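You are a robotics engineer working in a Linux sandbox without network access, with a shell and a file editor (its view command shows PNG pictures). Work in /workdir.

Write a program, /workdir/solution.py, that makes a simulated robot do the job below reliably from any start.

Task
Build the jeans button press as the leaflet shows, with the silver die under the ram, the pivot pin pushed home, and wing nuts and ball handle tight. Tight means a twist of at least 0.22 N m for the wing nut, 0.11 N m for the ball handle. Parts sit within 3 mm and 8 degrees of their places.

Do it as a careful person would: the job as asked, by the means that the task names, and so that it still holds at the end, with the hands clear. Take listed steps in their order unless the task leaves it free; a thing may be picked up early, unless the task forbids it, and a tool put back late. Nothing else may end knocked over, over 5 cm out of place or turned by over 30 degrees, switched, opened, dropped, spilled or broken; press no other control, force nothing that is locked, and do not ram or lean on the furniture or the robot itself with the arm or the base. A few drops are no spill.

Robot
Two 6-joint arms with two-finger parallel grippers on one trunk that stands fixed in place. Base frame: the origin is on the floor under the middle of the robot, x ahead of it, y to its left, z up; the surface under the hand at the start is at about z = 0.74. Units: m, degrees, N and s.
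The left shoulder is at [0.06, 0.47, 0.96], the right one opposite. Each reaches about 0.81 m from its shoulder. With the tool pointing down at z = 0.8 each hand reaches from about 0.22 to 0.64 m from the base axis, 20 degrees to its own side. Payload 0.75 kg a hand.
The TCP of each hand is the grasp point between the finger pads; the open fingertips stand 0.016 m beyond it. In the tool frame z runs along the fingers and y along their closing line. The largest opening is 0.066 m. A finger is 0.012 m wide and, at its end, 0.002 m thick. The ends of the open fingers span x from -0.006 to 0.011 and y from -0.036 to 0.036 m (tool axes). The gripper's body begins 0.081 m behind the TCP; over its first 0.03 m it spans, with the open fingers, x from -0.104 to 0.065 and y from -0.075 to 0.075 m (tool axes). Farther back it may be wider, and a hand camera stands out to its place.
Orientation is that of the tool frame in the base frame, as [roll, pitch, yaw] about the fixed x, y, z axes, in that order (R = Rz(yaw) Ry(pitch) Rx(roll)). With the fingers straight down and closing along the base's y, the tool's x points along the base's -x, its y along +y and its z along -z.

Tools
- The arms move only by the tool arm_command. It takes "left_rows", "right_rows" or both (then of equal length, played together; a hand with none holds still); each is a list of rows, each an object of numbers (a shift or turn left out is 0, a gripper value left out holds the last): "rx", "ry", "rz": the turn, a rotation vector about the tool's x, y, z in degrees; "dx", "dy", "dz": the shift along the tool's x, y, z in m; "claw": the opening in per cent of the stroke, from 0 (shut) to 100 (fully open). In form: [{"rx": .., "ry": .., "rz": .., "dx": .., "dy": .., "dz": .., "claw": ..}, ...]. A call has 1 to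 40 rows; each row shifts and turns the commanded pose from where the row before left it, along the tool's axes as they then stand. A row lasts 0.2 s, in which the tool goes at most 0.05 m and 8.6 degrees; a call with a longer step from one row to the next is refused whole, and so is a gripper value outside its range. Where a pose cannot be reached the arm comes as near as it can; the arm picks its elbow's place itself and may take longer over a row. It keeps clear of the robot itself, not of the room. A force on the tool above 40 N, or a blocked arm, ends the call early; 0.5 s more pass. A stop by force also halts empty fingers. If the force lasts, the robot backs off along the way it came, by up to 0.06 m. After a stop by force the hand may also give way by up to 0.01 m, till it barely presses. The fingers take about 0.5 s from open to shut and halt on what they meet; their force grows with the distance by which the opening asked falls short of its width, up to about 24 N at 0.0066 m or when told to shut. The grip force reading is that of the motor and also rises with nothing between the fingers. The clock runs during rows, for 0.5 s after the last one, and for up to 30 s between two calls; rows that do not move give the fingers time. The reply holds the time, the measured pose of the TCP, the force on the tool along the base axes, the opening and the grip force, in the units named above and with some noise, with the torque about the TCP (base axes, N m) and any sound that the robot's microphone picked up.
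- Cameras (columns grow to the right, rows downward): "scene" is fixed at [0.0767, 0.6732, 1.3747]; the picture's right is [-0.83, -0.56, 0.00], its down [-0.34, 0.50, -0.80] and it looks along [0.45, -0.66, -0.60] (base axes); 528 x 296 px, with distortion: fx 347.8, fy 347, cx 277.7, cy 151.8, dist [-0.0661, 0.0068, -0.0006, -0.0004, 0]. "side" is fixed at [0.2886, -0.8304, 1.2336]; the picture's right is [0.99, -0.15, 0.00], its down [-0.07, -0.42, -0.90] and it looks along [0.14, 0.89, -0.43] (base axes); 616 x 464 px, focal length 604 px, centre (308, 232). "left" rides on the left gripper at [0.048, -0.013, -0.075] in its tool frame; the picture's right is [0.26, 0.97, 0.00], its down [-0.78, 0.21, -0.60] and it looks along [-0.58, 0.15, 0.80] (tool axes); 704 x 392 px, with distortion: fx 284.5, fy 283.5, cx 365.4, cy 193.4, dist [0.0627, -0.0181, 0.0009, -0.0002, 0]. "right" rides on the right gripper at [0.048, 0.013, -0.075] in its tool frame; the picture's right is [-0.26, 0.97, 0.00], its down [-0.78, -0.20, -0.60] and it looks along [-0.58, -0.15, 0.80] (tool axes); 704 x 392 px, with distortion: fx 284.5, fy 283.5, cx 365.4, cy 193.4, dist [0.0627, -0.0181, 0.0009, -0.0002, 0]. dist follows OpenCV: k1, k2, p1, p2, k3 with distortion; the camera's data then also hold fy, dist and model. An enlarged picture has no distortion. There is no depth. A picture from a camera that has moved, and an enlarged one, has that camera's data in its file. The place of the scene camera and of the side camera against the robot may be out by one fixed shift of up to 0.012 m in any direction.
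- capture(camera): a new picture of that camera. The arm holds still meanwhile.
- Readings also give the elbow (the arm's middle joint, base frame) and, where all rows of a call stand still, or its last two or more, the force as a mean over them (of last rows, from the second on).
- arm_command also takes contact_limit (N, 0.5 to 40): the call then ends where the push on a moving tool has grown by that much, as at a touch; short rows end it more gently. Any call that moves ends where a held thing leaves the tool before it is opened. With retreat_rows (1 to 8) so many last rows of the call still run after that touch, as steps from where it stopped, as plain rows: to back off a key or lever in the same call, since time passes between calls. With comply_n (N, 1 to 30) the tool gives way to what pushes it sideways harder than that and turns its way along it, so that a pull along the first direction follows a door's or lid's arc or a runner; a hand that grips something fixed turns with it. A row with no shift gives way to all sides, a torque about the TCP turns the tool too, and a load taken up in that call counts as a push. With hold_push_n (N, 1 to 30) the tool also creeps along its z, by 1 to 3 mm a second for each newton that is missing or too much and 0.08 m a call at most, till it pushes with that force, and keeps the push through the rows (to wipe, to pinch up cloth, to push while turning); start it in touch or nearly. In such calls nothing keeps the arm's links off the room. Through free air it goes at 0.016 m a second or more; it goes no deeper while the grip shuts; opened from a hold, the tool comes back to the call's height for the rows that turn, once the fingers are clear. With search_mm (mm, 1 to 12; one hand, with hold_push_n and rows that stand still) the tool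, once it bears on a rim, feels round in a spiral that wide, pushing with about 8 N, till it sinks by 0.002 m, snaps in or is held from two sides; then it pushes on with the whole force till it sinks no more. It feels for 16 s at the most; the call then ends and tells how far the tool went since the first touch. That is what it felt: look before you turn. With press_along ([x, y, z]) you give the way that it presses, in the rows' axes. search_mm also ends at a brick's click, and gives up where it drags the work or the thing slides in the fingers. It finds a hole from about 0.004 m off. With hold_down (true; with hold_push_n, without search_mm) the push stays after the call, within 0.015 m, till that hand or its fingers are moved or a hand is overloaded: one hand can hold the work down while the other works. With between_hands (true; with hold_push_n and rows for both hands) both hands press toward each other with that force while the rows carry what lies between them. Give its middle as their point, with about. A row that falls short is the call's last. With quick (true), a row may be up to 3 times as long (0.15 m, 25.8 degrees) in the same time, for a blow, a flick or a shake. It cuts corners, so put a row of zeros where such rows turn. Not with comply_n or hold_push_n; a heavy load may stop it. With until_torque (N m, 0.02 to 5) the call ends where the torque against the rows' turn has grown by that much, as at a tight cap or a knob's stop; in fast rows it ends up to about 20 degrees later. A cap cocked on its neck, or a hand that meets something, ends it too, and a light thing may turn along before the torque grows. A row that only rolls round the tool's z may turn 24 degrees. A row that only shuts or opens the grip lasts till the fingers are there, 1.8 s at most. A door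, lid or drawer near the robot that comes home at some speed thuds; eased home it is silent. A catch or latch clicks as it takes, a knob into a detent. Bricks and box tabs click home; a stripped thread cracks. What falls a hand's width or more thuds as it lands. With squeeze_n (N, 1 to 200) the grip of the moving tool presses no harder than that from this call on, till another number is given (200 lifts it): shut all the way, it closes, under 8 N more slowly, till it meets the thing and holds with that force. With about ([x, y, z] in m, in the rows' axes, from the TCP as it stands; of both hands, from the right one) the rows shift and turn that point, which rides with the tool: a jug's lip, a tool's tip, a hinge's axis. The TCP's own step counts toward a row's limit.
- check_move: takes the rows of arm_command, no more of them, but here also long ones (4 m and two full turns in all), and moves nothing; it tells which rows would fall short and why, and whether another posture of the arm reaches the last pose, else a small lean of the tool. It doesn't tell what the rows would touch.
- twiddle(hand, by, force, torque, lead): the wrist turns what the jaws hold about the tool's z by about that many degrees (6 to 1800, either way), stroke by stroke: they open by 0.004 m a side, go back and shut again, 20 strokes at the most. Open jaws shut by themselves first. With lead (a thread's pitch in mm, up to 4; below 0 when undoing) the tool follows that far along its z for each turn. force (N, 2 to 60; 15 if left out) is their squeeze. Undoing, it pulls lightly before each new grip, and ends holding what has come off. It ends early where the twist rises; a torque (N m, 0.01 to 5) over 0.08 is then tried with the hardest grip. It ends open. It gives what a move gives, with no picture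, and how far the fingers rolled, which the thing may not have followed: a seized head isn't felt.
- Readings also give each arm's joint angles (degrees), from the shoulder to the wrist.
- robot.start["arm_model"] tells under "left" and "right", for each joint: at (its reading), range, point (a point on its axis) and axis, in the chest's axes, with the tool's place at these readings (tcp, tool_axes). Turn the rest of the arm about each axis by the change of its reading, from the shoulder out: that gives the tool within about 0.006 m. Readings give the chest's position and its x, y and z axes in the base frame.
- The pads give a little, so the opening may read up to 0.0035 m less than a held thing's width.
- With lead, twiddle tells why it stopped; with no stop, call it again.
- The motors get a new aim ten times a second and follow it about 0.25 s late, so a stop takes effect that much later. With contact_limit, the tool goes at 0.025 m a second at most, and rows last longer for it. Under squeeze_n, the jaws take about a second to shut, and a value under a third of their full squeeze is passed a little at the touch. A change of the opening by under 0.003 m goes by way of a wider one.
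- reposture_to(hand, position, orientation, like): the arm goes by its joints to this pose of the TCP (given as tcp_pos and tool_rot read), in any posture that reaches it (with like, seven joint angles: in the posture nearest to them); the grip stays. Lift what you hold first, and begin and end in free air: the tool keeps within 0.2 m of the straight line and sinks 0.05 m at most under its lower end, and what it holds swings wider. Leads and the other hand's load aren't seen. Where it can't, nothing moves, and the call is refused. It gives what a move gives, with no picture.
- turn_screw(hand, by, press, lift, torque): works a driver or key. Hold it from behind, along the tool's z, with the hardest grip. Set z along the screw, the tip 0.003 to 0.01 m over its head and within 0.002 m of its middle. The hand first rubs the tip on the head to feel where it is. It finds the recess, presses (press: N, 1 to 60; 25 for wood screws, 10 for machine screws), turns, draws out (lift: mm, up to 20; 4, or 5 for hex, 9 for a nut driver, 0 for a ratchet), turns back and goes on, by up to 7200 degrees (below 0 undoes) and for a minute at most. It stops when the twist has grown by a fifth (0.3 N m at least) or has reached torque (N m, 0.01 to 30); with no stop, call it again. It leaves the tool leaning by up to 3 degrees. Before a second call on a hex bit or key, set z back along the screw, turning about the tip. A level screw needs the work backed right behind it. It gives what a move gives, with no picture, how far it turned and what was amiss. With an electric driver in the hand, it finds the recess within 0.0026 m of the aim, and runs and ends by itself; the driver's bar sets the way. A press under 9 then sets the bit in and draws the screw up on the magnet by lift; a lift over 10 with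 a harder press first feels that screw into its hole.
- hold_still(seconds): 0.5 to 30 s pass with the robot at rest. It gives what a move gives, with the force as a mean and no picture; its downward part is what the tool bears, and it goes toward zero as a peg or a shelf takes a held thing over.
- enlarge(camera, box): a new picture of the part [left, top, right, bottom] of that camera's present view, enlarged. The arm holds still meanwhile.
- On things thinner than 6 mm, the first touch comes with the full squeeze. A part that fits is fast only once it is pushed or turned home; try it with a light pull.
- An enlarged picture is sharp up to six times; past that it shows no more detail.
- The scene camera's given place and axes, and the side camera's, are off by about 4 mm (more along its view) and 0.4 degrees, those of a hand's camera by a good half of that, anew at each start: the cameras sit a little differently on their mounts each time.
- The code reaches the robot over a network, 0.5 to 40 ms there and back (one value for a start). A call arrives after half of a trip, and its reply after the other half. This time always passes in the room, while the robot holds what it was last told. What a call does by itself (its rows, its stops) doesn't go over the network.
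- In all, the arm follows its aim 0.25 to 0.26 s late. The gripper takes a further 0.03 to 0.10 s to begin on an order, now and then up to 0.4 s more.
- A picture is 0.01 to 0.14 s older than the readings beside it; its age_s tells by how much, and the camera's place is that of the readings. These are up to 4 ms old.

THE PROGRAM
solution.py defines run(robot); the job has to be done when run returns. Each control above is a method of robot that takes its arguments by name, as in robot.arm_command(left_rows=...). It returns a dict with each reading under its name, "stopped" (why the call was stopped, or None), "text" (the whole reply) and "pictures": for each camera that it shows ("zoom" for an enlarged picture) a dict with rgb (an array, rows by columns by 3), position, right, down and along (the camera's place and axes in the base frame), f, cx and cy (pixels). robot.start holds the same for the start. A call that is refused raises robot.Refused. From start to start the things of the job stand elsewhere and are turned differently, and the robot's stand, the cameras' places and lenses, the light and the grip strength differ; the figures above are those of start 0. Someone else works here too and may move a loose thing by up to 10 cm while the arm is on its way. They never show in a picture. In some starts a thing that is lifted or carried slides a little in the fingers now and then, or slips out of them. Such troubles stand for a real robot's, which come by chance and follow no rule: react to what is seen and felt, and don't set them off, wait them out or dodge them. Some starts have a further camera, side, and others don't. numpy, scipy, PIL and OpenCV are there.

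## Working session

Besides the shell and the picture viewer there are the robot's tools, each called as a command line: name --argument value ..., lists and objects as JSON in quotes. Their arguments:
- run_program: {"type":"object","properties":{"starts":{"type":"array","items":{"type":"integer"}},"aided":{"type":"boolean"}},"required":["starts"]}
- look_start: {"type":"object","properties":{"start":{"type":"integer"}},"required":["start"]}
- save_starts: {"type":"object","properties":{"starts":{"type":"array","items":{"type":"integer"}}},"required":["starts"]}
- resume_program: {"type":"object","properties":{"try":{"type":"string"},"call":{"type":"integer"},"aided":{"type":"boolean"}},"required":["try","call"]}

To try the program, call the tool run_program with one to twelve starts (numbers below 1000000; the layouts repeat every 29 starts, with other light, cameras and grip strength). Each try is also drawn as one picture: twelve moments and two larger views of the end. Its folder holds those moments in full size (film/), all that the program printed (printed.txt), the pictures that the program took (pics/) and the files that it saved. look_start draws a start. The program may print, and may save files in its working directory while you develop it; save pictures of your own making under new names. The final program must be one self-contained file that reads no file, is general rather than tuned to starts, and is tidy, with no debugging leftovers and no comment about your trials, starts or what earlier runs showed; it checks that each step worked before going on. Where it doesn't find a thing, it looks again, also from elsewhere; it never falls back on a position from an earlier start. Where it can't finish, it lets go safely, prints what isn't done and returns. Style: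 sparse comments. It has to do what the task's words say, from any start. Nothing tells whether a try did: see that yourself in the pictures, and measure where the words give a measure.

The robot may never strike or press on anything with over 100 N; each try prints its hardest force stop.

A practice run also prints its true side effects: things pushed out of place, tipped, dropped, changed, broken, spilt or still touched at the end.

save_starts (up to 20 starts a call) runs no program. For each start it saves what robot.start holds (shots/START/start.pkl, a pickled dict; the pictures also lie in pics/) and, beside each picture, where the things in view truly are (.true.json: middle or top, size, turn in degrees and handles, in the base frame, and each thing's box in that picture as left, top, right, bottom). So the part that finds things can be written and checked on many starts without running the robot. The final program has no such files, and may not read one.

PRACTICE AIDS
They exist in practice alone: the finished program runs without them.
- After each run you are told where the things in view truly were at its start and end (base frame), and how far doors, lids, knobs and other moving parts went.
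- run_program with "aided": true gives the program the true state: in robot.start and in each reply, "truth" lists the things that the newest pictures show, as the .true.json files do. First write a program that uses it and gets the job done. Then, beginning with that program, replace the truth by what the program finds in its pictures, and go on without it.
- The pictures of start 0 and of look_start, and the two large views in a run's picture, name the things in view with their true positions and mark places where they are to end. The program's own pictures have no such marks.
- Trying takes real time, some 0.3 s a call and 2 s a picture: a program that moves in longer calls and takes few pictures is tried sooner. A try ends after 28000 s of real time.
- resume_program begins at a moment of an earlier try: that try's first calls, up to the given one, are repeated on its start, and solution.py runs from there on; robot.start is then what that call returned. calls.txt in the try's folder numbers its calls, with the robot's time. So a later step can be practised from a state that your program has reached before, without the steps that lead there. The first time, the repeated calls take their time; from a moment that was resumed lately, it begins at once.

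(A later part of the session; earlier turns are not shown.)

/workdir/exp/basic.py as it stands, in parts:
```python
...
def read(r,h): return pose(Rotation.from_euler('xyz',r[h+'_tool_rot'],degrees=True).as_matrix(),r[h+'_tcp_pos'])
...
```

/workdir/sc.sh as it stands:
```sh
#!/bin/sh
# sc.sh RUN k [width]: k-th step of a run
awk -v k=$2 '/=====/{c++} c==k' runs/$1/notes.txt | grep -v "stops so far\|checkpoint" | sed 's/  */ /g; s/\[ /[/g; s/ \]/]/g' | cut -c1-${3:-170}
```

```bash
cd /workdir && ./sc.sh 040_start320 12 260 | sed -n '14,32p'; ./sc.sh 040_start320 12 260 | grep -E "seek|found|plan|gauge|probe|press|aim frame|lever along" | tail -22; ./sc.sh 040_start328 12 200 | tail -22; cat ov3.py | head -30
```

```text
[909] lever along -1.2
[909] plan pin right ((0, 0, 41), (0, 1, 0)) 90 -1 1.04 True
[909] go right 1 [31.6 24.3 108. 0.6 45. -144.5]
[912] fit pin [1.6 0.2 -0.4] [-0.4 -0.5 -0.1] 0.768 252 1
[918] width 17 of 17 off [-0.2 -0.3 -0.2]
[920] gauge pin [0.1 -0.1 -0.1] [-29.9 -0.2 0.2] 0.768 30
[920] go right 1 [32.8 27.8 79.5 29.2 55.8 -154.7]
[922] gauge pin [0.2 0. -0.4] [0.5 0.2 -0.2] 0.821 30
[923] aim [-0.3 0.6 0.4] [0. 0.1 -0.2] 0.788 356 1
[923] aim frame [0. 0. 0.] [0. 0. 0.] 0 0
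[933] probe 0.7/6.3 0.7/4.4T 0.3/4.9 0.9/3.2T 0.6/4.7 1.0/3.5T 0.2/1.5 0.9/-0.1 0.7/-2.1 0.8/-4.5 met [0. 0.8 0.5] turn [2. 3.4 2.6]
[935] press 1.7/1.2 2.2/-0.7 turn [-0. 0.1 0.6]
[937] >> arm_command None heard: thud
[937] let go [-0.1 -0.1 0.2] 37
[938] TRUE pin [29.7 -50.4 158.] yaw 1 tilt 90 | base [531. -71. 765.] -91
[940] aim [1.3 -0.9 0.1] [0.3 0.3 -0.1] 0.664 316 1
[940] aim frame [-0. 0.1 -0.3] [0. -0.3 0.1] 0.711 336
[941] pin not seen 0
[941] go right 1 [41.7 4.5 89.8 -7.3 50. -111.5]
[933] probe 0.7/6.3 0.7/4.4T 0.3/4.9 0.9/3.2T 0.6/4.7 1.0/3.5T 0.2/1.5 0.9/-0.1 0.7/-2.1 0.8/-4.5 met [0. 0.8 0.5] turn [2. 3.4 2.6]
[935] press 1.7/1.2 2.2/-0.7 turn [-0. 0.1 0.6]
[940] aim frame [-0. 0.1 -0.3] [0. -0.3 0.1] 0.711 336
[944] aim frame [0.1 0. -0.2] [0. -0. 0.] 0.637 499
[949] aim frame [0.1 -0.1 -0.1] [0. -0. 0.2] 0.621 627
[954] aim frame [0.1 -0.1 0.1] [-0. -0.3 -0.2] 0.581 550
[964] found pin [390.3 -102.9 753.7] -0.01 0.326 rival 0 DOUBT
[964] seek 0 4 missing [] doubtful ['pin'] 0
[971] found pin [390.5 -103.2 753.3] 0 0.323 rival 0 
[971] seek 1 8 missing [] doubtful [] 0
[975] lever along -1.66
[980] aim frame [-0.4 -0.1 0.1] [-0.1 -0.2 -0.] 0.771 346
[1000] lever along -0.233
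[1000] plan pin right ((0, 0, 41), (0, 1, 0)) 90 1 1.25 True
[1011] gauge pin [0.2 -0. -0.3] [29.3 -0.5 -0.1] 0.803 30
[1013] gauge pin [0.1 0. -0.3] [0. 0.1 -0.1] 0.819 30
[1015] aim frame [0.1 0. -0.1] [-0. -0.1 0.1] 0.73 274
[1021] probe 0.4/5.8 1.4/1.3 0.4/-1.1 0.4/-1.8 0.3/-2.5 met [0. 0.7 1.2] turn [1.3 2.6 1.1]
[1023] press 0.9/1.0 1.1/-0.6 turn [-0.2 -0.2 0.3]
[1028] aim frame [0.1 0. -0.1] [-0. -0. 0.4] 0.584 502
[1033] aim frame [-0. -0.1 -0.2] [-0.1 -0.1 0.1] 0.81 455
[1052] aim frame [0. 0. 0.] [-0. -0.1 -0.1] 0.798 416
[1016] go left 1 [13.3 -33.2 122.3 -1.7 90.8 -4.1]
[1017] go right 1 [19.6 55.5 35.8 41.1 70.3 22.9]
[1020] go right 2 [42. 20.4 88. -3.7 57.4 0.8]
[1023] go right 1 [-18.6 -31.7 121.2 0.8 91. 0.1]
[1024] go left 1 [-48.9 39.6 62.6 -10.8 45.3 146.]
[1028] go left 1 [-48.7 26.4 83.4 1.1 84.5 -154.7]
[1032] go left 1 [-51.9 -10.6 134.1 6.3 42.9 -12.4]
[1035] seek 1 20 missing ['pin'] doubtful [] 4
[1035] go left 1 [-36.8 35.8 73.4 20.2 29.1 -121.5]
[1038] go left 1 [-12.1 46.4 55.6 -37.1 54.4 77.6]
[1041] seek 2 24 missing ['pin'] doubtful [] 4
[1041] go left 1 [-32.3 37.9 62.2 -1. 65.1 12.1]
[1044] go left 1 [13.3 -33.2 122.3 -1.7 90.8 -4.1]
[1045] go right 2 [49.2 36. 72.3 -15.6 29.5 -97.2]
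[1048] seek 3 28 missing ['pin'] doubtful [] 4
[1048] go right 2 [-18.6 -31.7 121.2 0.8 91. 0.1]
[1049] go left 1 [-12.7 44.1 52.1 1.7 69.4 1.1]
[1049] OVERTIME
[1049] FAILED mount
[1050] go left 1 [13.3 -33.2 122.3 -1.7 90.8 -4.1]
[1051] UNDONE ['pin']
[1051] cpu 187 clock 1.72e+03
"""ov3.py cols scale run:n,n : pictures with the fitted (red) and prior (blue) edges"""
from tools import *
import cv2
g=lib('src/kin.py','src/cam.py','src/shapes.py','src/fit.py'); globals().update(g)
cols=int(sys.argv[1]); k=float(sys.argv[2]); tiles=[]
for spec in sys.argv[3:]:
    run,ns=spec.split(':'); d='runs/'+run
    log,out=load_run(d); S=pickle.load(open(d+'/stash.pkl','rb'))
    for n in map(int,ns.split(',')):
        o=min(out,key=lambda o:abs(o['n']-n)); n=o['n']; v=View(rgb(o['pic']))
        im=cv2.resize(v.rgb,None,fx=k,fy=k,interpolation=cv2.INTER_AREA if k<1 else cv2.INTER_CUBIC)
        for s,T in [(s,T) for s in S for T,m in s.get('views',[]) if m==n]:
            v.T=T
            for key,col in (('T0',(0,90,255)),('T',(255,0,0)))[0 if os.environ.get('B') else 1:]:
                for q in (edge_points(v,SHAPES[s['kind']],s[key],[],250)[1]+.5)*k-.5: cv2.circle(im,(int(q[0]*16),int(q[1]*16)),12,col,-1,cv2.LINE_AA,4)
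        cv2.putText(im,f'{run[-7:]} {n}',(5,14),0,.5,(255,255,0),1); tiles.append(im)
while len(tiles)%cols: tiles.append(tiles[0]*0)
Image.fromarray(np.vstack([np.hstack(tiles[i:i+cols]) for i in range(0,len(tiles),cols)])).save('tmp/ov.png')
```

```bash
cd /workdir && export OMP_NUM_THREADS=1 && B=1 python ov3.py 2 1 040_start328:962,963,964,977 040_start320:1014,1015 && grep -h "plan pin" runs/040*/notes.txt runs/039*/notes.txt | cut -c1-90; grep -n "def edge_points" -A32 src/cam.py src/fit.py src/shapes.py | cut -c1-190
```

```text
src/fit.py:3:def edge_points(view, shape, T, blockers, count):
src/fit.py-4-    """The shape's visible edges: points in the world, their pixels, and unit normals in the picture."""
src/fit.py-5-    eye = view.T[:3, 3]
src/fit.py-6-    P, along = shape.outline(apply(inv(T), eye), count * (8 if shape.radius > 0.06 else 1))
src/fit.py-7-    P, along = apply(T, P), along @ T[:3, :3].T
src/fit.py-8-    px = view.project(P)
src/fit.py-9-    keep = view.inside(px, 3) & ((P - eye) @ view.T[:3, 2] > 0.02)
src/fit.py-10-    keep &= np.diff(np.floor(np.cumsum(keep) * min(1, count / (keep.sum() + 1e-9))), prepend=0) > 0
src/fit.py-11-    for other, place, grow in [(shape, T, -0.0002)] + list(blockers) + view.blockers:
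src/fit.py-12-        if keep.any():
src/fit.py-13-            back = inv(place)
src/fit.py-14-            keep[keep] = ~other.hides(apply(back, P[keep]), apply(back, eye), grow)
src/fit.py-15-    P, px = P[keep], px[keep]
src/fit.py-16-    d = view.project(P + along[keep] * 1e-4) - px
src/fit.py-17-    return P, px, d[:, ::-1] * [1, -1] / (np.linalg.norm(d, axis=1, keepdims=True) + 1e-9)
src/fit.py-18-
src/fit.py-19-
src/fit.py-20-def edges_near(view, px, normal, reach, most=4):
src/fit.py-21-    """Offsets along each normal at which the picture has an edge, and how clear these edges are."""
src/fit.py-22-    coarse = max(1.0, reach / 14)
src/fit.py-23-    step = 0.7 * coarse
src/fit.py-24-    offsets = np.arange(-int(reach / step) - 2, int(reach / step) + 3) * step
src/fit.py-25-    line = px[:, None] + offsets[:, None] * normal[:, None]
src/fit.py-26-    side = (normal[:, ::-1] * [1, -1])[:, None] * 1.6 * coarse
src/fit.py-27-    one, two, three = view.colours(np.array([line - side, line, line + side]), 0.7 * coarse)
src/fit.py-28-    mean = (one + two + three) / 3
src/fit.py-29-    level = np.sqrt(mean[:, 1:-1].mean(2) / 120 + 0.15)
src/fit.py-30-    across = np.linalg.norm(mean[:, 2:] - mean[:, :-2], axis=2) / level
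src/fit.py-31-    slant = np.linalg.norm(one - three, axis=2)[:, 1:-1] * (step / 1.6 / coarse) / level
src/fit.py-32-    lo, mid, hi = across[:, :-2], across[:, 1:-1], across[:, 2:]
src/fit.py-33-    clear = mid ** 2 / (mid ** 2 + 12 ** 2 + 12 * slant[:, 1:-1] ** 2) * ((mid > lo) & (mid >= hi))
src/fit.py-34-    where = offsets[2:-2] + step * np.clip(0.5 * (lo - hi) / np.minimum(lo - 2 * mid + hi, -1e-6), -0.5, 0.5)
src/fit.py-35-    clear = clear * view.inside(line[:, 2:-2], 1) * (0.5 + 0.5 * mid / (mid.max(1, keepdims=True) + 1e-6))Traceback (most recent call last):
  File "/workdir/ov3.py", line 18, in <module>
    Image.fromarray(np.vstack([np.hstack(tiles[i:i+cols]) for i in range(0,len(tiles),cols)])).save('tmp/ov.png')
                               ~~~~~~~~~^^^^^^^^^^^^^^^^^
    return _nx.concatenate(arrs, 1, dtype=dtype, casting=casting)
           ~~~~~~~~~~~~~~~^^^^^^^^^^^^^^^^^^^^^^^^^^^^^^^^^^^^^^^
ValueError: all the input array dimensions except for the concatenation axis must match exactly, but along dimension 0, the array at index 0 has size 392 and the array at index 1 has size 390
```

View /workdir/tmp/ov.png

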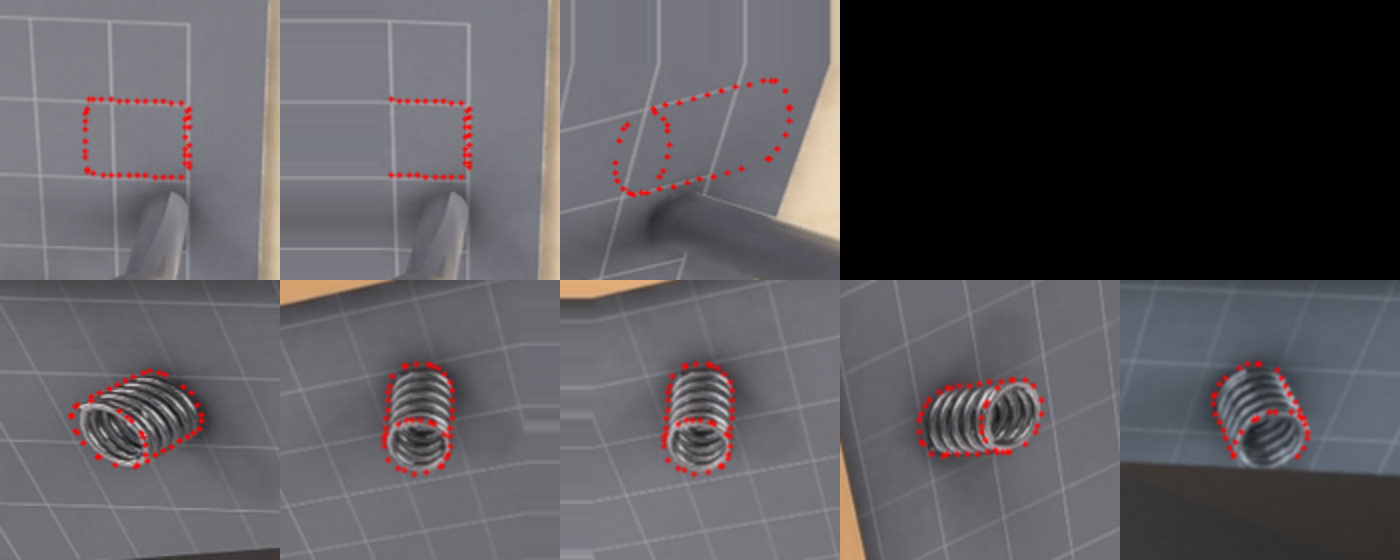

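```bash
cd /workdir && export OMP_NUM_THREADS=1 && sed -i 's/tiles.append(im)/tiles.append(cv2.resize(im,(int(704*k),int(392*k))))/' ov3.py && B=1 python ov3.py 2 1 040_start328:963,964,977,978 040_start320:1014,1015 && grep -H "plan pin" runs/040*/notes.txt runs/039*/notes.txt | sed 's/runs.//;s/notes.txt//;s/((0, 0, 41), (0, 1, 0))//' | cut -c1-90
```

```text
040_start320/:[909] plan pin right  90 -1 1.04 True
040_start320/:[1000] plan pin right  90 1 1.25 True
040_start321/:[817] plan pin right  80 1 1.14 True
040_start322/:[1021] plan pin right  80 1 1.32 True
040_start323/:[1002] plan pin right  90 -1 1.14 True
040_start324/:[1039] plan pin right  90 -1 0.977 True
040_start325/:[930] plan pin right  90 -1 1.31 True
040_start328/:[942] plan pin right  90 -1 1.14 True
040_start330/:[1032] plan pin right  90 -1 0.914 True
040_start333/:[863] plan pin right  80 1 1.09 True
040_start334/:[897] plan pin right  90 1 1.52 True
040_start336/:[942] plan pin right  90 1 0.913 True
040_start337/:[1189] plan pin right  90 1 1.18 True
039_start290/:[923] plan pin right  90 -1 0.985 True
039_start291/:[1167] plan pin right  90 -1 1.07 True
039_start297/:[1159] plan pin right  90 1 1.08 True
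039_start298/:[1255] plan pin right  80 1 1.08 True
039_start300/:[920] plan pin right  90 1 1.31 True
039_start303/:[1221] plan pin right  90 -1 0.938 True
039_start305/:[1016] plan pin right  90 1 1.46 True
039_start309/:[1123] plan pin right  80 1 1.26 True
039_start309/:[1181] plan pin right  100 1 6.03 False
039_start309/:[1209] plan pin right  90 -1 1.68 True
```

View /workdir/tmp/ov.png

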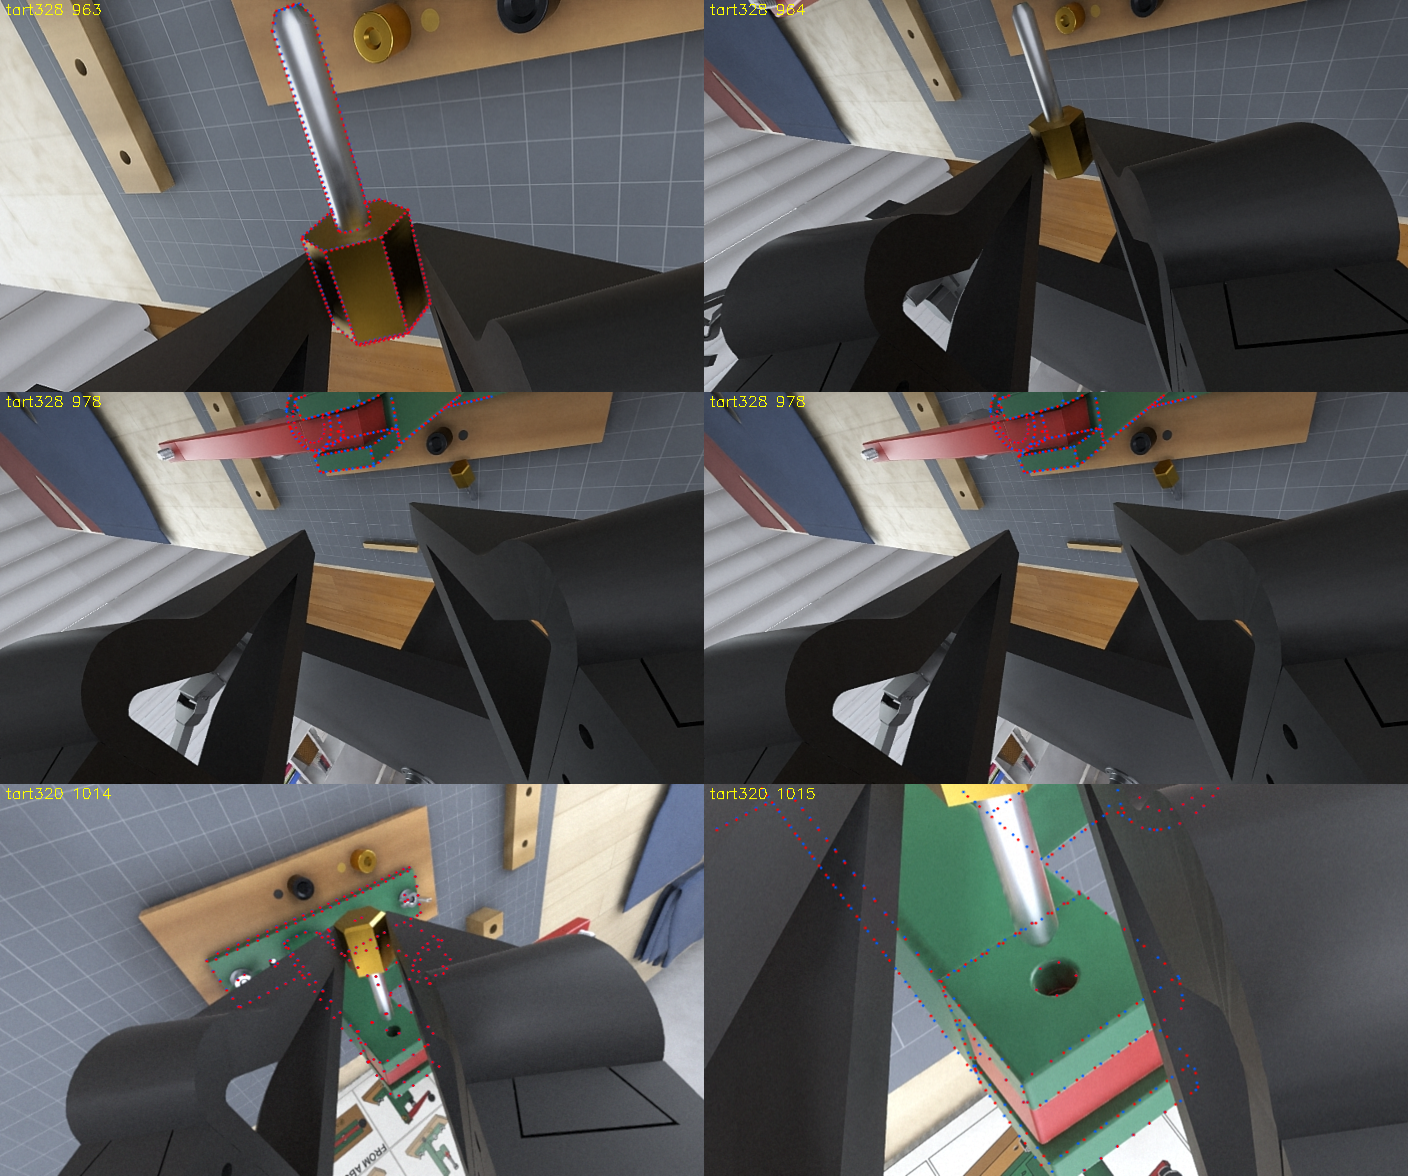

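```bash
cd /workdir && ./sc.sh 040_start325 13 150 | grep -vE "fit |watch|piece" | cut -c1-140 | awk 'NR<34 || /twist/ || /base \[5(3[6-9]|4)/' | head -80
```

```text
[997] ===== ball clock 1408
[997] plan ball right ((0, 0, 21.5), (0, 1, 0)) 10 -1 3.33 False
[997] go right 1 [33.9 44.3 69.1 -2.6 56.5 25.7]
[1008] width 29.4 of 32 off [0.6 -0.1 0.1]
[1010] gauge ball [0.8 0. -0.7] [0.6 -0.2 0.1] 0.755 3
[1010] go right 1 [52.7 33. 92.1 -0.3 44.1 10.7]
[1012] gauge ball [0.1 0. -0.2] [0.3 -0. 0.1] 0.883 3
[1018] press 0.4/8.5 0.9/4.2 0.9/1.6 1.2/-0.7 1.1/-0.8 1.2/-0.8 turn [-0.3 0.1 0.6]
[1020] let go [0.2 -0.1 0.2] 56
[1022] plan ball left ((0, 0, 21.5), (0, 1, 0)) 30 -1 0.566 True
[1022] go right 1 [-19.1 -32.6 121.3 1.1 90.6 0.2]
[1023] go left 1 [-63.2 42.9 77.9 13.1 31. -30.7]
[1033] width 29.9 of 32 off [-0.8 0.1 -0.3]
[1035] gauge ball [-0.1 0.1 -0.3] [-0.2 0.3 0.3] 0.851 3
[1035] go left 2 [-35.6 29.4 69.4 7.3 52.7 -24.5]
[1037] gauge ball [0. -0. -0.2] [0. 0. 0.1] 0.852 3
[1037] peek 12 90
[1040] aim [1.6 -0.2 0.1] [0. -0.1 -0.6] 0.874 75 1
[1040] aim lever [-2.8 -0.1 2.7] [0.3 -1.3 1.] 0.62 715
[1046] probe 2.7/1.2 2.3/-2.2 2.0/-2.2 1.5/-2.2 1.2/-2.4W 0.7/-3.4 met [-2.4 1.1 -0.] turn [0.2 -1.1 -0.4]
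[1046] start thread 84
[1053] pull [-5. 0.3 6.] moved [-4.8 -0.4 5.3] seen 4.59
[1054] followed 0.434 0.477 193
[1054] TRUE ball [-110.7 -2.5 189.] yaw 110 tilt 4 | base [534. 30. 765.] -93
[1059] gauge ball [0.9 0. 1.3] [-3.5 1.9 1.8] 0.831 3
[1059] peek 12 90
[1062] aim [-2.6 6.4 -0.2] [0. -0. 5.] 0.266 184 7
[1062] aim lever [-9.9 6.5 4.1] [-1.8 1.6 2.7] 0.315 665
[1091] probe 4.7/14.0T 4.9/13.0T 4.2/12.6T 4.1/12.5T 3.0/12.2T 1.6/12.3T 1.4/12.2 0.8/11.3 1.1/10.9 1.1/10.8 1.4/9.9T 1.3/9.2T 0.4/9.2 0.7/8
[1091] start thread 72
[1096] pull [-5. 0.3 6.] moved [-4.7 0.3 6.2] seen 4.35
[1097] followed 0.894 0.405 108
[1097] TRUE ball [-111.6 -2.4 184.] yaw 107 tilt 3 | base [548. 34. 765.] -87
[1113] TRUE ball [-113.2 4.7 179.] yaw 108 tilt 0 | base [548. 34. 765.] -87
[1130] stroke 0.2 by 132 twist 0.05 drag 0.08 miss [-0. 0.4 -2.1]
[1133] TRUE ball [-112.4 1.6 179.] yaw -25 tilt 0 | base [548. 34. 765.] -87
[1139] stroke 0.567 by 132 twist -0.03 drag 0.07 miss [-1. -0. -2.2]
[1142] TRUE ball [-112.5 -0.4 179.] yaw 204 tilt 0 | base [548. 34. 765.] -87
[1149] stroke 0.933 by 132 twist 0.03 drag 0.05 miss [-1.3 -0.9 -0.6]
[1151] TRUE ball [-112.5 -0.4 178.] yaw 72 tilt 0 | base [548. 34. 765.] -87
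[1156] stroke 1.3 by 132 twist -0.01 drag 0.04 miss [-0.2 -1.1 0.3]
[1158] TRUE ball [-111.5 -1.4 178.] yaw -60 tilt 0 | base [548. 35. 765.] -87
[1162] stroke 1.67 by 132 twist -0.05 drag 0.03 miss [-0.5 -1.3 0.3]
[1164] TRUE ball [-111.5 -1.4 177.] yaw 169 tilt 0 | base [548. 35. 765.] -87
[1167] stroke 2.03 by 132 twist -0.06 drag 0.03 miss [-1.3 -1.1 0.6]
[1169] TRUE ball [-111.6 -2.4 177.] yaw 36 tilt 0 | base [548. 35. 765.] -87
[1174] stroke 2.4 by 132 twist 0.02 drag 0.03 miss [-2.2 -0.4 0.]
[1176] TRUE ball [-110.5 -1.5 177.] yaw 265 tilt 0 | base [548. 35. 765.] -87
[1181] stroke 2.77 by 132 twist -0.03 drag 0.03 miss [-1.1 -0.9 0.3]
[1183] TRUE ball [-110.5 -1.5 176.] yaw 133 tilt 0 | base [548. 35. 765.] -87
[1187] stroke 3.13 by 132 twist 1.00 drag 0.03 miss [-2.6 -2.2 0.9]
[1189] TRUE ball [-112.5 -0.4 175.] yaw 1 tilt 1 | base [547. 35. 765.] -87
[1206] twists 0.05 -0.00 0.01 -0.01 -0.02 -0.04 -0.05 -0.05 -0.05 -0.10 -0.07 -0.06 -0.07 -0.09 width 29.9 miss [1. -0.4 0.5]
[1208] stroke 3.5 stiff by 56 twist 0.00 drag 0.03 miss [2. -1.3 0.7]
[1210] TRUE ball [-111.6 -2.4 175.] yaw -55 tilt 1 | base [547. 35. 765.] -87
[1215] stroke 3.66 by 132 twist -0.05 drag 0.03 miss [-1.9 -1.8 -0.5]
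[1217] TRUE ball [-112.5 -1.4 175.] yaw 173 tilt 1 | base [547. 35. 765.] -87
[1221] stroke 4.02 by 132 twist -0.02 drag 0.03 miss [-2. -1.4 0.5]
[1223] TRUE ball [-112.5 -1.4 174.] yaw 42 tilt 1 | base [547. 35. 765.] -87
[1229] stroke 4.39 by 132 twist -0.05 drag 0.03 miss [-1.6 -1.5 0.2]
[1231] TRUE ball [-112.5 -0.4 174.] yaw -90 tilt 1 | base [547. 35. 765.] -87
[1236] stroke 4.76 by 132 twist -0.09 drag 0.03 miss [-1.3 -1.4 -0.1]
[1238] TRUE ball [-112.5 -1.4 173.] yaw 140 tilt 1 | base [547. 35. 765.] -87
[1243] stroke 5.12 by 132 twist -0.05 drag 0.03 miss [-1.1 -1.7 1.5]
[1245] TRUE ball [-112.5 -1.4 173.] yaw 8 tilt 1 | base [547. 35. 765.] -87
[1250] stroke 5.49 by 132 twist -0.05 drag 0.03 miss [-1.8 -0.6 -0.6]
[1252] TRUE ball [-112.4 -0.5 173.] yaw 236 tilt 1 | base [547. 35. 765.] -86
[1258] stroke 5.86 by 44.4 twist 1.00 drag 0.03 miss [1.5 -0.6 0.4]
[1260] TRUE ball [-113.4 -0.4 172.] yaw 193 tilt 1 | base [547. 35. 765.] -86
[1266] twists 0.30 0.36 width 29.9 miss [-0.3 -0.4 0.4]
```

```bash
cd /workdir && ./sc.sh 040_start322 5 220 | grep -vE " aim| fit " | cut -c1-200 | head -120
```

```text
[425] ===== wing nut clock 614
[425] plan wing nut right ((0, 0, 12.5), (1, 0, 0)) 40 -1 1.08 True
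[425] go left 1 [17.2 -30.9 120.4 1.1 89.6 0.9]
[426] go right 1 [39.6 27.8 118.6 -78.9 28.6 121.3]
[436] width 32.9 of 33.6 off [-0.2 -0.5 0.9]
[438] gauge wing nut [-0.4 0.1 -0.] [-0.1 -0. -0.7] 0.593 131
[438] go right 2 [43.4 51.9 62. 37.3 34.3 -55.4]
[440] gauge wing nut [0.4 -0.1 -0.3] [-0.6 -0.1 1.1] 0.523 131
[461] probe 3.3/9.7T 1.6/6.5T 0.9/5.1T 1.7/2.9T 0.8/3.6T 0.8/4.2T 0.8/2.9T 0.5/1.7 0.3/1.7 0.5/0.9 0.4/0.9 0.3/0.8 0.3/0.8W 0.3/0.8W 0.5/0.8W 0.1/0.6W 0.3/0.6W 0.1/0.4W 0.2/0.3 met [0.1 -0.2 -0.] turn
[461] start thread 72
[464] pull [0. 0. 8.] moved [-2. -0.8 0.4] seen 0.435
[464] TRUE wing nut [-85. 0. 21.] yaw 167 tilt 0 | base [479. 130. 765.] -90
[464] TRUE wing nut [85. 0. 28.] yaw 182 tilt 0 | base [479. 130. 765.] -90
[467] let go [0.8 -0.9 0.4] 39.6
[469] TRUE wing nut [-85.2 -0.4 21.] yaw 168 tilt 0 | base [479. 131. 765.] -91
[469] TRUE wing nut [84.8 0.6 28.] yaw 183 tilt 0 | base [479. 131. 765.] -91
[469] Fork right 33 240 -50 3.92 slope 0.186
[469] go right 1 [46.8 45. 68.1 14.7 33.6 -1.7]
[474] watch: off [-0.3 -0.3 7.3]
[483] stroke 0 from 53.6 by 176 twist 0.10 width 20.8 miss [7.6 -6.2 -0.6]
[488] watch: off [-0.1 -0.2 6.7]
[488] lag 76.9 turns 0.587
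[488] TRUE wing nut [-85.2 -0.4 21.] yaw 168 tilt 0 | base [479. 131. 765.] -91
[488] TRUE wing nut [84.8 1.6 28.] yaw 120 tilt 0 | base [479. 131. 765.] -91
[491] stroke 1 from 116 by 114 twist 0.11 width 21.2 miss [1.8 -3. -3.2]
[497] stroke 2 from 13 by 217 twist 0.06 width 20.7 miss [7.3 -4.9 0.1]
[503] stroke 3 from 13 by 217 twist -0.00 width 20.5 miss [2.3 0.4 -2.1]
[509] stroke 4 from 13 by 217 twist 0.02 width 20.8 miss [2.7 0.3 -1.8]
[514] watch: off [0.1 -0.3 5.2]
[514] lag 32.4 turns 2.3
[514] TRUE wing nut [-84.8 0.4 21.] yaw 167 tilt 0 | base [482. 131. 765.] -89
[514] TRUE wing nut [85.2 0.4 27.] yaw 253 tilt 0 | base [482. 131. 765.] -89
[519] stroke 5 from 0 by 230 twist 0.07 width 20.7 miss [-6.2 7.5 -4.7]
[525] stroke 6 from 13 by 217 twist 0.16 width 20.5 miss [-2.8 4.8 -8.1]
[531] stroke 7 from 13 by 217 twist 0.03 width 20.7 miss [-5.4 5.1 -6.6]
[538] stroke 8 from 13 by 217 twist 0.01 width 21.2 miss [-0.8 -0.9 -10.8]
[543] watch: off [-0.2 -0.4 3.8]
[543] lag -71.9 turns 4.39
[543] TRUE wing nut [-84.8 -0.6 21.] yaw 167 tilt 0 | base [484. 131. 765.] -89
[543] TRUE wing nut [85.2 0.4 26.] yaw 149 tilt 0 | base [484. 131. 765.] -89
[547] stroke 9 from 84.9 by 145 twist 0.03 width 20.7 miss [8.5 -3.4 1.5]
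[555] stroke 10 from 13 by 217 twist 0.01 width 20.7 miss [-4.9 6. -6.4]
[562] stroke 11 near from 13 by 187 twist 0.11 width 21.8 miss [-2.7 9.1 2.2]
[567] watch: off [-0.3 -0.4 2.7]
[567] lag 20.1 turns 5.61
[567] TRUE wing nut [-84.6 -0.2 21.] yaw 167 tilt 0 | base [485. 131. 765.] -88
[567] TRUE wing nut [85.5 -0.2 25.] yaw 90 tilt 0 | base [485. 131. 765.] -88
[573] stroke 12 near from 143 by 87 twist 0.08 width 21.5 miss [5.5 -4.3 -1.]
[578] watch: off [-0.2 -0.3 3.]
[578] lag 15.7 turns 5.75
[578] TRUE wing nut [-84.6 -0.2 21.] yaw 167 tilt 0 | base [485. 131. 765.] -88
[578] TRUE wing nut [85.5 -0.2 24.] yaw 56 tilt 0 | base [485. 131. 765.] -88
[583] stroke 13 near from 0 by 200 twist 0.10 width 20.9 miss [-5.6 9.1 -2.1]
[588] watch: off [-0.5 -0.3 2.5]
[588] lag 39.5 turns 6.21
[588] TRUE wing nut [-84.8 -0.6 21.] yaw 167 tilt 0 | base [483. 130. 765.] -89
[588] TRUE wing nut [85.2 -0.6 24.] yaw -70 tilt 0 | base [483. 130. 765.] -89
[592] stroke 14 near from 123 by 107 twist 0.04 width 20.3 miss [6.5 -4.3 -1.2]
[597] watch: off [0. -0.3 2.5]
[597] lag 23.1 turns 6.4
[597] TRUE wing nut [-84.8 -0.6 21.] yaw 167 tilt 0 | base [483. 130. 765.] -89
[597] TRUE wing nut [85.2 -0.6 24.] yaw 244 tilt 0 | base [483. 130. 765.] -89
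[603] stroke 15 near from 0 by 200 twist 0.02 width 21.2 miss [-7.3 6.9 -6.7]
[608] watch: off [-0.6 -0.1 1.9]
[608] lag 39.4 turns 6.88
[608] TRUE wing nut [-85. 1. 21.] yaw 167 tilt 0 | base [480. 129. 765.] -90
[608] TRUE wing nut [85. -1. 24.] yaw 111 tilt 0 | base [480. 129. 765.] -90
[613] stroke 16 near from 124 by 106 twist 0.00 width 20.9 miss [5.4 -5.3 -2.3]
[618] watch: off [-0.4 -0.3 1.8]
[618] lag 38 turns 7.07
[618] TRUE wing nut [-84.6 0.8 21.] yaw 167 tilt 0 | base [484. 128. 765.] -88
[618] TRUE wing nut [85.5 -1.2 24.] yaw 78 tilt 0 | base [484. 128. 765.] -88
[619] Wrench right 24 255 150 13.7 slope 0.393
[619] go right 1 [44.1 56.3 45.2 16.8 56.6 68.1]
[624] watch: off [-0.2 -0. 1.7]
[635] SETBACK something is in the way 
[638] Fork right 30 255 -30 4 slope 0.129
[638] go right 1 [43.2 51.2 56. 23.1 46.8 -27.8]
[643] watch: off [-0.3 0. 2.9]
[652] stroke 0 near from 0 by 230 twist 0.10 width 20.5 miss [-8.1 8.8 -2.2]
[657] watch: off [-0.6 -0.1 2.]
[657] lag 54.9 turns 7.62
[657] TRUE wing nut [-85. 1. 21.] yaw 167 tilt 0 | base [480. 126. 765.] -90
[657] TRUE wing nut [85. -1. 23.] yaw -62 tilt 0 | base [480. 126. 765.] -90
[661] stroke 1 near from 138 by 61.9 twist 0.11 width 21.8 miss [0.4 0.7 0.9]
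[662] >> arm_command stopped in row 4 (right hand): the held thing left the tool; the commanded pose is now the measured one stopped in row 4 (right hand): the held thing left the tool; the commanded 
[668] watch: off [-0.4 -0. 1.6]
[668] lag -15.8 turns 7.69
[668] TRUE wing nut [-85.2 -0.4 21.] yaw 167 tilt 0 | base [479. 125. 765.] -91
[668] TRUE wing nut [84.8 -0.4 23.] yaw 257 tilt 0 | base [479. 125. 765.] -91
[673] stroke 2 near from 0 by 230 twist 0.08 width 22.1 miss [3.5 -2.9 -2.]
[678] watch: off [-0.3 -0.2 1.]
[678] lag -2.75 turns 8.23
[678] TRUE wing nut [-85.2 -0.4 21.] yaw 167 tilt 0 | base [479. 125. 765.] -91
[678] TRUE wing nut [84.8 -0.4 23.] yaw 60 tilt 0 | base [479. 125. 765.] -91
[683] stroke 3 near from 15.7 by 184 twist 0.10 width 21.5 miss [2.2 -0.2 0.3]
[688] watch: off [-0.4 -0.1 0.4]
[688] lag -7.48 turns 8.64
[688] TRUE wing nut [-85.2 -0.4 21.] yaw 167 tilt 0 | base [479. 125. 765.] -91
[688] TRUE wing nut [84.8 0.6 22.] yaw 266 tilt 0 | base [479. 125. 765.] -91
[693] stroke 4 near from 0 by 230 twist 0.14 width 21.1 miss [-8. 8.2 -3.1]
[698] watch: off [-0.6 -0.2 0.3]
[698] lag 51.6 turns 9.2
[698] TRUE wing nut [-84.8 -0.2 21.] yaw 167 tilt 0 | base [475. 123. 765.] -93
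[698] TRUE wing nut [85.5 -0.2 22.] yaw 118 tilt 0 | base [475. 123. 765.] -93
[703] stroke 5 near from 141 by 58.6 twist 0.09 width 22 miss [-0.7 0.9 0.2]
[704] >> arm_command stopped in row 4 (right hand): the held thing left the tool; the commanded pose is now the measured one stopped in row 4 (right hand): the held thing left the tool; the commanded 
[710] watch: off [-0.1 0. -0.2]
[710] lag -13.3 turns 9.26
[710] TRUE wing nut [-84.8 0.8 21.] yaw 167 tilt 0 | base [474. 122. 765.] -93
[710] TRUE wing nut [84.5 -0.3 22.] yaw 82 tilt 0 | base [474. 122. 765.] -93
[714] OVERTIME
[714] FAILED mount
```

```bash
cd /workdir && cat > t5.py <<'EOF'
import glob,re,sys,numpy as np
for d in sorted(glob.glob(sys.argv[1])):
    L=open(d+'/notes.txt').read().split('\n'); cur=None; rows=[]
    def flush():
        if cur:
            m=np.array(cur['m']) if cur['m'] else np.zeros((1,3))
            print(d[-3:],cur['h'],'| n',len(cur['m']),'side max %.1f med %.1f'%(np.linalg.norm(m[:,:2],axis=1).max(),np.median(np.linalg.norm(m[:,:2],axis=1))),'z min %.1f med %.1f'%(m[:,2].min(),np.median(m[:,2])),'turns',cur['t'],'lags',' '.join(cur['lag']), cur['w'])
    for l in L:
        if ' Fork ' in l:
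            flush(); cur=dict(h=' '.join(l.split()[2:7]),m=[],t=None,lag=[],w='')
        elif cur and '=====' in l: flush(); cur=None
        elif cur and re.search(r'stroke \d+ ',l): cur['m'].append([float(x) for x in l.split('miss [')[1].strip(']').split()])
        elif cur and ' lag ' in l: cur['t']=l.split()[-1]; cur['lag'].append('%.0f'%float(l.split()[2]))
        elif cur and 'Wrench' in l: cur['w']+=' W(%s %s s%s)'%(l.split()[2][0],l.split()[3],l.split()[-1])
        elif cur and 'SETBACK' in l: cur['w']+=' SB'
    flush()
EOF
python t5.py 'runs/040_*' | cut -c1-200; grep -n "wing nut" src/shapes.py | cut -c1-400; grep -n "def fingers" -A14 src/shapes.py | cut -c1-200
```

```text
320 left 24 135 -150 2.97 | n 12 side max 6.8 med 1.6 z min -4.2 med -3.5 turns 5.84 lags -8 -9 -10 -15 -7 9  W(l 27 s0.219)
320 right 30 270 -20 3.31 | n 15 side max 6.2 med 2.4 z min -4.3 med -2.9 turns 6.55 lags -2 -5 -15 -5 -7 -6 -7 -3  W(r 21 s0.0155)
321 left 18 90 -40 1.42 | n 12 side max 5.0 med 3.2 z min -5.9 med -5.2 turns 5.91 lags -6 -8 -4 -3 2  W(l 15 s-0.195)
321 right 30 255 -30 3.24 | n 15 side max 10.3 med 4.8 z min -5.0 med -1.9 turns 7.31 lags 6 21 13 21 2 3 -7 -13  W(r 21 s0.112)
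322 left 21 75 -30 1.57 | n 13 side max 4.5 med 1.8 z min -5.0 med -3.8 turns 5.89 lags -6 -5 -5 -9 -7  W(l 15 s-0.00965)
322 right 33 240 -50 3.92 | n 17 side max 10.7 med 7.7 z min -10.8 med -2.1 turns 7.07 lags 77 32 -72 20 16 40 23 39 38  W(r 24 s0.393) SB
322 right 30 255 -30 4 | n 6 side max 12.0 med 3.4 z min -3.1 med -0.9 turns 9.26 lags 55 -16 -3 -7 52 -13 
323 left 27 135 -150 3.13 | n 13 side max 5.7 med 2.3 z min -3.2 med -2.0 turns 5.88 lags -3 -5 -9 6 4 -11  W(r 27 s-0.28)
323 right 30 270 -30 3.28 | n 13 side max 4.7 med 3.7 z min -5.7 med -4.2 turns 6.61 lags -2 -5 -6 -1 -7 -2  W(r 21 s0.153)
324 left 27 135 -150 3.4 | n 13 side max 8.2 med 3.6 z min -4.8 med -2.4 turns 5.88 lags -25 -10 -6 -7 40 -4 -3  W(l 27 s0.279)
324 right 30 255 -40 3.29 | n 12 side max 4.3 med 1.6 z min -3.0 med -1.7 turns 5.57 lags -11 -10 -12 -12 -21  W(r 21 s0.176)
324 right 30 255 -30 3.57 | n 2 side max 3.2 med 2.5 z min -2.6 med -2.3 turns 5.81 lags -17 -14  W(r 21 s0.0692)
324 right 30 255 -30 3.48 | n 2 side max 5.5 med 4.1 z min -3.0 med -3.0 turns 6.15 lags 9 -12  W(r 24 s-0.0387)
325 left 21 120 -140 1.88 | n 12 side max 1.6 med 1.2 z min -4.1 med -1.9 turns 5.88 lags -9 -11 -8 -11 -2  W(l 15 s0.00493)
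325 right 30 255 -30 3.26 | n 14 side max 3.4 med 1.8 z min -2.9 med -2.2 turns 6.47 lags -12 -10 -13 -13 -8 -7 -12  W(r 30 s-0.15)
328 left 24 135 -150 3.05 | n 13 side max 8.6 med 4.9 z min -3.5 med -2.9 turns 6 lags -8 -8 -1 -0 -9 37 8  W(l 27 s0.223)
328 right 30 255 -30 3.36 | n 16 side max 9.7 med 2.3 z min -8.3 med -2.2 turns 7.59 lags -3 -10 29 -5 -9 -6 -8 -20 -0  W(r 21 s0.133)
330 left 24 135 -150 2.74 | n 13 side max 10.6 med 6.0 z min -4.2 med -2.1 turns 6.22 lags 79 17 -9 8 0  W(l 21 s0.257)
330 right 30 255 -30 3.49 | n 18 side max 6.9 med 2.4 z min -4.4 med -2.9 turns 5.39 lags -10 -5 -29 -2 -0 0 -31 -23 -4 -27  W(r 21 s0.139)
330 right 30 270 -30 3.37 | n 3 side max 3.4 med 3.3 z min -3.5 med -2.0 turns 6.13 lags -16 -5 -8  W(r 21 s0.0844)
333 left 18 90 -50 1.59 | n 12 side max 3.7 med 3.0 z min -5.9 med -5.3 turns 5.91 lags -5 -4 -3 -3 -3  W(l 15 s-0.199)
333 right 30 270 -20 3.34 | n 14 side max 6.4 med 3.5 z min -4.1 med -2.2 turns 6.6 lags -4 -9 -6 -5 -6 -0 -3  W(r 21 s0.0984)
334 left 18 75 -30 1.54 | n 12 side max 3.7 med 1.8 z min -3.8 med -3.3 turns 5.88 lags -10 -5 -8 -6 -3  W(l 15 s-0.107)
336 left 21 120 -160 2.03 | n 12 side max 5.2 med 3.9 z min -3.4 med -3.0 turns 5.83 lags -7 -8 -8 -8 -8 -2  W(l 21 s-0.0926) W(l 18 s0.303)
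336 right 30 270 -30 3.33 | n 13 side max 3.3 med 1.4 z min -3.9 med -1.8 turns 5.79 lags -9 -8 -5 -9 -12 -24  W(r 21 s0.114)
336 right 30 270 -30 3.29 | n 2 side max 2.3 med 1.6 z min -2.6 med -1.0 turns 6.22 lags -20 -9  W(r 27 s0.298)
337 left 24 135 -150 2.22 | n 13 side max 8.4 med 4.6 z min -3.9 med -3.6 turns 5.93 lags -8 -10 -9 -1 -12 38 -4  W(l 18 s0.218)
337 right 30 270 -20 3.23 | n 12 side max 4.4 med 2.1 z min -4.2 med -2.3 turns 5.53 lags -11 -11 -5 -23  W(r 21 s0.0719)
337 right 30 270 -20 3.24 | n 3 side max 3.8 med 2.5 z min -5.0 med -1.5 turns 6.34 lags -4 -9 -1  W(r 27 s0.14)
120:    'wing nut': Shape([lathe([(7, 0), (7, 8.9)]), slab(WING, -1.3, 1.3), slab([(-x, z) for x, z in WING], -1.3, 1.3)],
139:def fingers(opening):
140-    """Both fingers in the tool's frame, so many mm apart."""
141-    blade = [(x, y, 16.5) for x in (-2, 8.5) for y in (0, 2)] + [(x, y, -45) for x in (-17, 23) for y in (3, 24)]
142-    root = [(x, y, z) for x, z in ((23, -45), (32, -52), (32, -58), (24, -82), (-20, -82), (-22, -58), (-17, -45)) for y in (3, 25)]
143-    return Shape([Solid([(x, side * (opening / 2 + y), z) for x, y, z in part]) for part in (blade, root) for side in (1, -1)])
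144-
145-
146-@functools.lru_cache(None)
147-def palm(lens_side):
148-    """The gripper's body, wrist and cameras."""
149-    return Shape([
150-        box(-24, 26, -75, 75, -112, -81), box(-38, 30, -30, 30, -150, -112), box(-38, 38, -32, 32, -240, -150),
151-        slab([(26, -86), (44, -76), (55, -72), (66, -84), (55, -99), (26, -96)], 13 * lens_side - 13, 13 * lens_side + 13),
152-        slab([(-38, -118), (-58, -116), (-94, -99), (-110, -126), (-72, -148), (-38, -142)], -32, 32)])
```

```bash
cd /workdir && ./sc.sh 040_start334 5 220 | grep -vE " go " | cut -c1-180 | head -90
```

```text
[414] ===== wing nut clock 667
[414] plan wing nut right ((0, 0, 12.5), (1, 0, 0)) 120 1 22.9 False
[418] fit wing nut [-0.2 0.2 -0.7] [-0.3 0.2 -0.1] 0.543 205 1
[428] width 32.9 of 33.6 off [1.2 1.3 0.]
[430] gauge wing nut [1.5 0.2 -4.3] [0.3 1.1 -0.3] 0.649 131
[433] gauge wing nut [0.3 0.3 1.2] [-0.4 0.5 -0.4] 0.626 3
[440] press 0.9/10.7 0.7/4.9 2.2/2.2 1.3/-0.8 1.7/-1.6 1.5/-2.0 1.6/-2.0 turn [-0.2 -0. -0.2]
[444] fit wing nut [1.5 1.3 -0.3] [0.1 -0.1 -0.6] 0.53 209 7
[444] plan wing nut right ((0, 0, 12.5), (1, 0, 0)) 100 -1 8.62 False
[447] fit wing nut [-1.4 -0.9 -0.5] [0.1 -0.1 -0.3] 0.453 210 7
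[447] SETBACK the wing nut is not where it was 
[455] found wing nut [380.5 -169.6 750.7] -0.52 0.163 rival 0.0233 DOUBT
[455] seek 0 4 missing [] doubtful ['wing nut'] 0
[455] plan wing nut right ((0, 0, 12.5), (1, 0, 0)) 120 -1 23.2 False
[458] fit wing nut [0.1 0. -0.2] [0.2 -0.2 0.] 0.629 216 1
[466] width 32.9 of 33.6 off [-1.1 -0.1 -0.4]
[468] gauge wing nut [-0.7 -0. -0.1] [0.3 -1.2 -0.4] 0.561 131
[470] gauge wing nut [-0. 0. 0.] [0.1 -0.2 -0.2] 0.588 131
[475] press 0.7/9.6 0.8/4.2 2.4/1.1 1.6/-1.1 1.3/-3.9 turn [0.3 -0.1 0.3]
[479] fit wing nut [0.4 -1.4 -0.8] [0.1 -0.1 -0.9] 0.5 214 7
[479] plan wing nut right ((0, 0, 12.5), (1, 0, 0)) 100 -1 8.88 False
[482] fit wing nut [0.4 0.9 -0.6] [0.2 -0.1 0.1] 0.447 210 7
[482] SETBACK the wing nut is not where it was 
[490] seek 0 4 missing ['wing nut'] doubtful [] 4
[509] seek 1 16 missing ['wing nut'] doubtful [] 4
[523] seek 2 24 missing ['wing nut'] doubtful [] 4
[529] seek 3 28 missing ['wing nut'] doubtful [] 4
[541] seek 4 36 missing ['wing nut'] doubtful [] 4
[600] seek 0 42 missing ['wing nut'] doubtful [] 4
[625] seek 1 58 missing ['wing nut'] doubtful [] 4
[637] seek 2 66 missing ['wing nut'] doubtful [] 4
[644] seek 3 70 missing ['wing nut'] doubtful [] 4
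[645] OVERTIME
[645] FAILED mount
```

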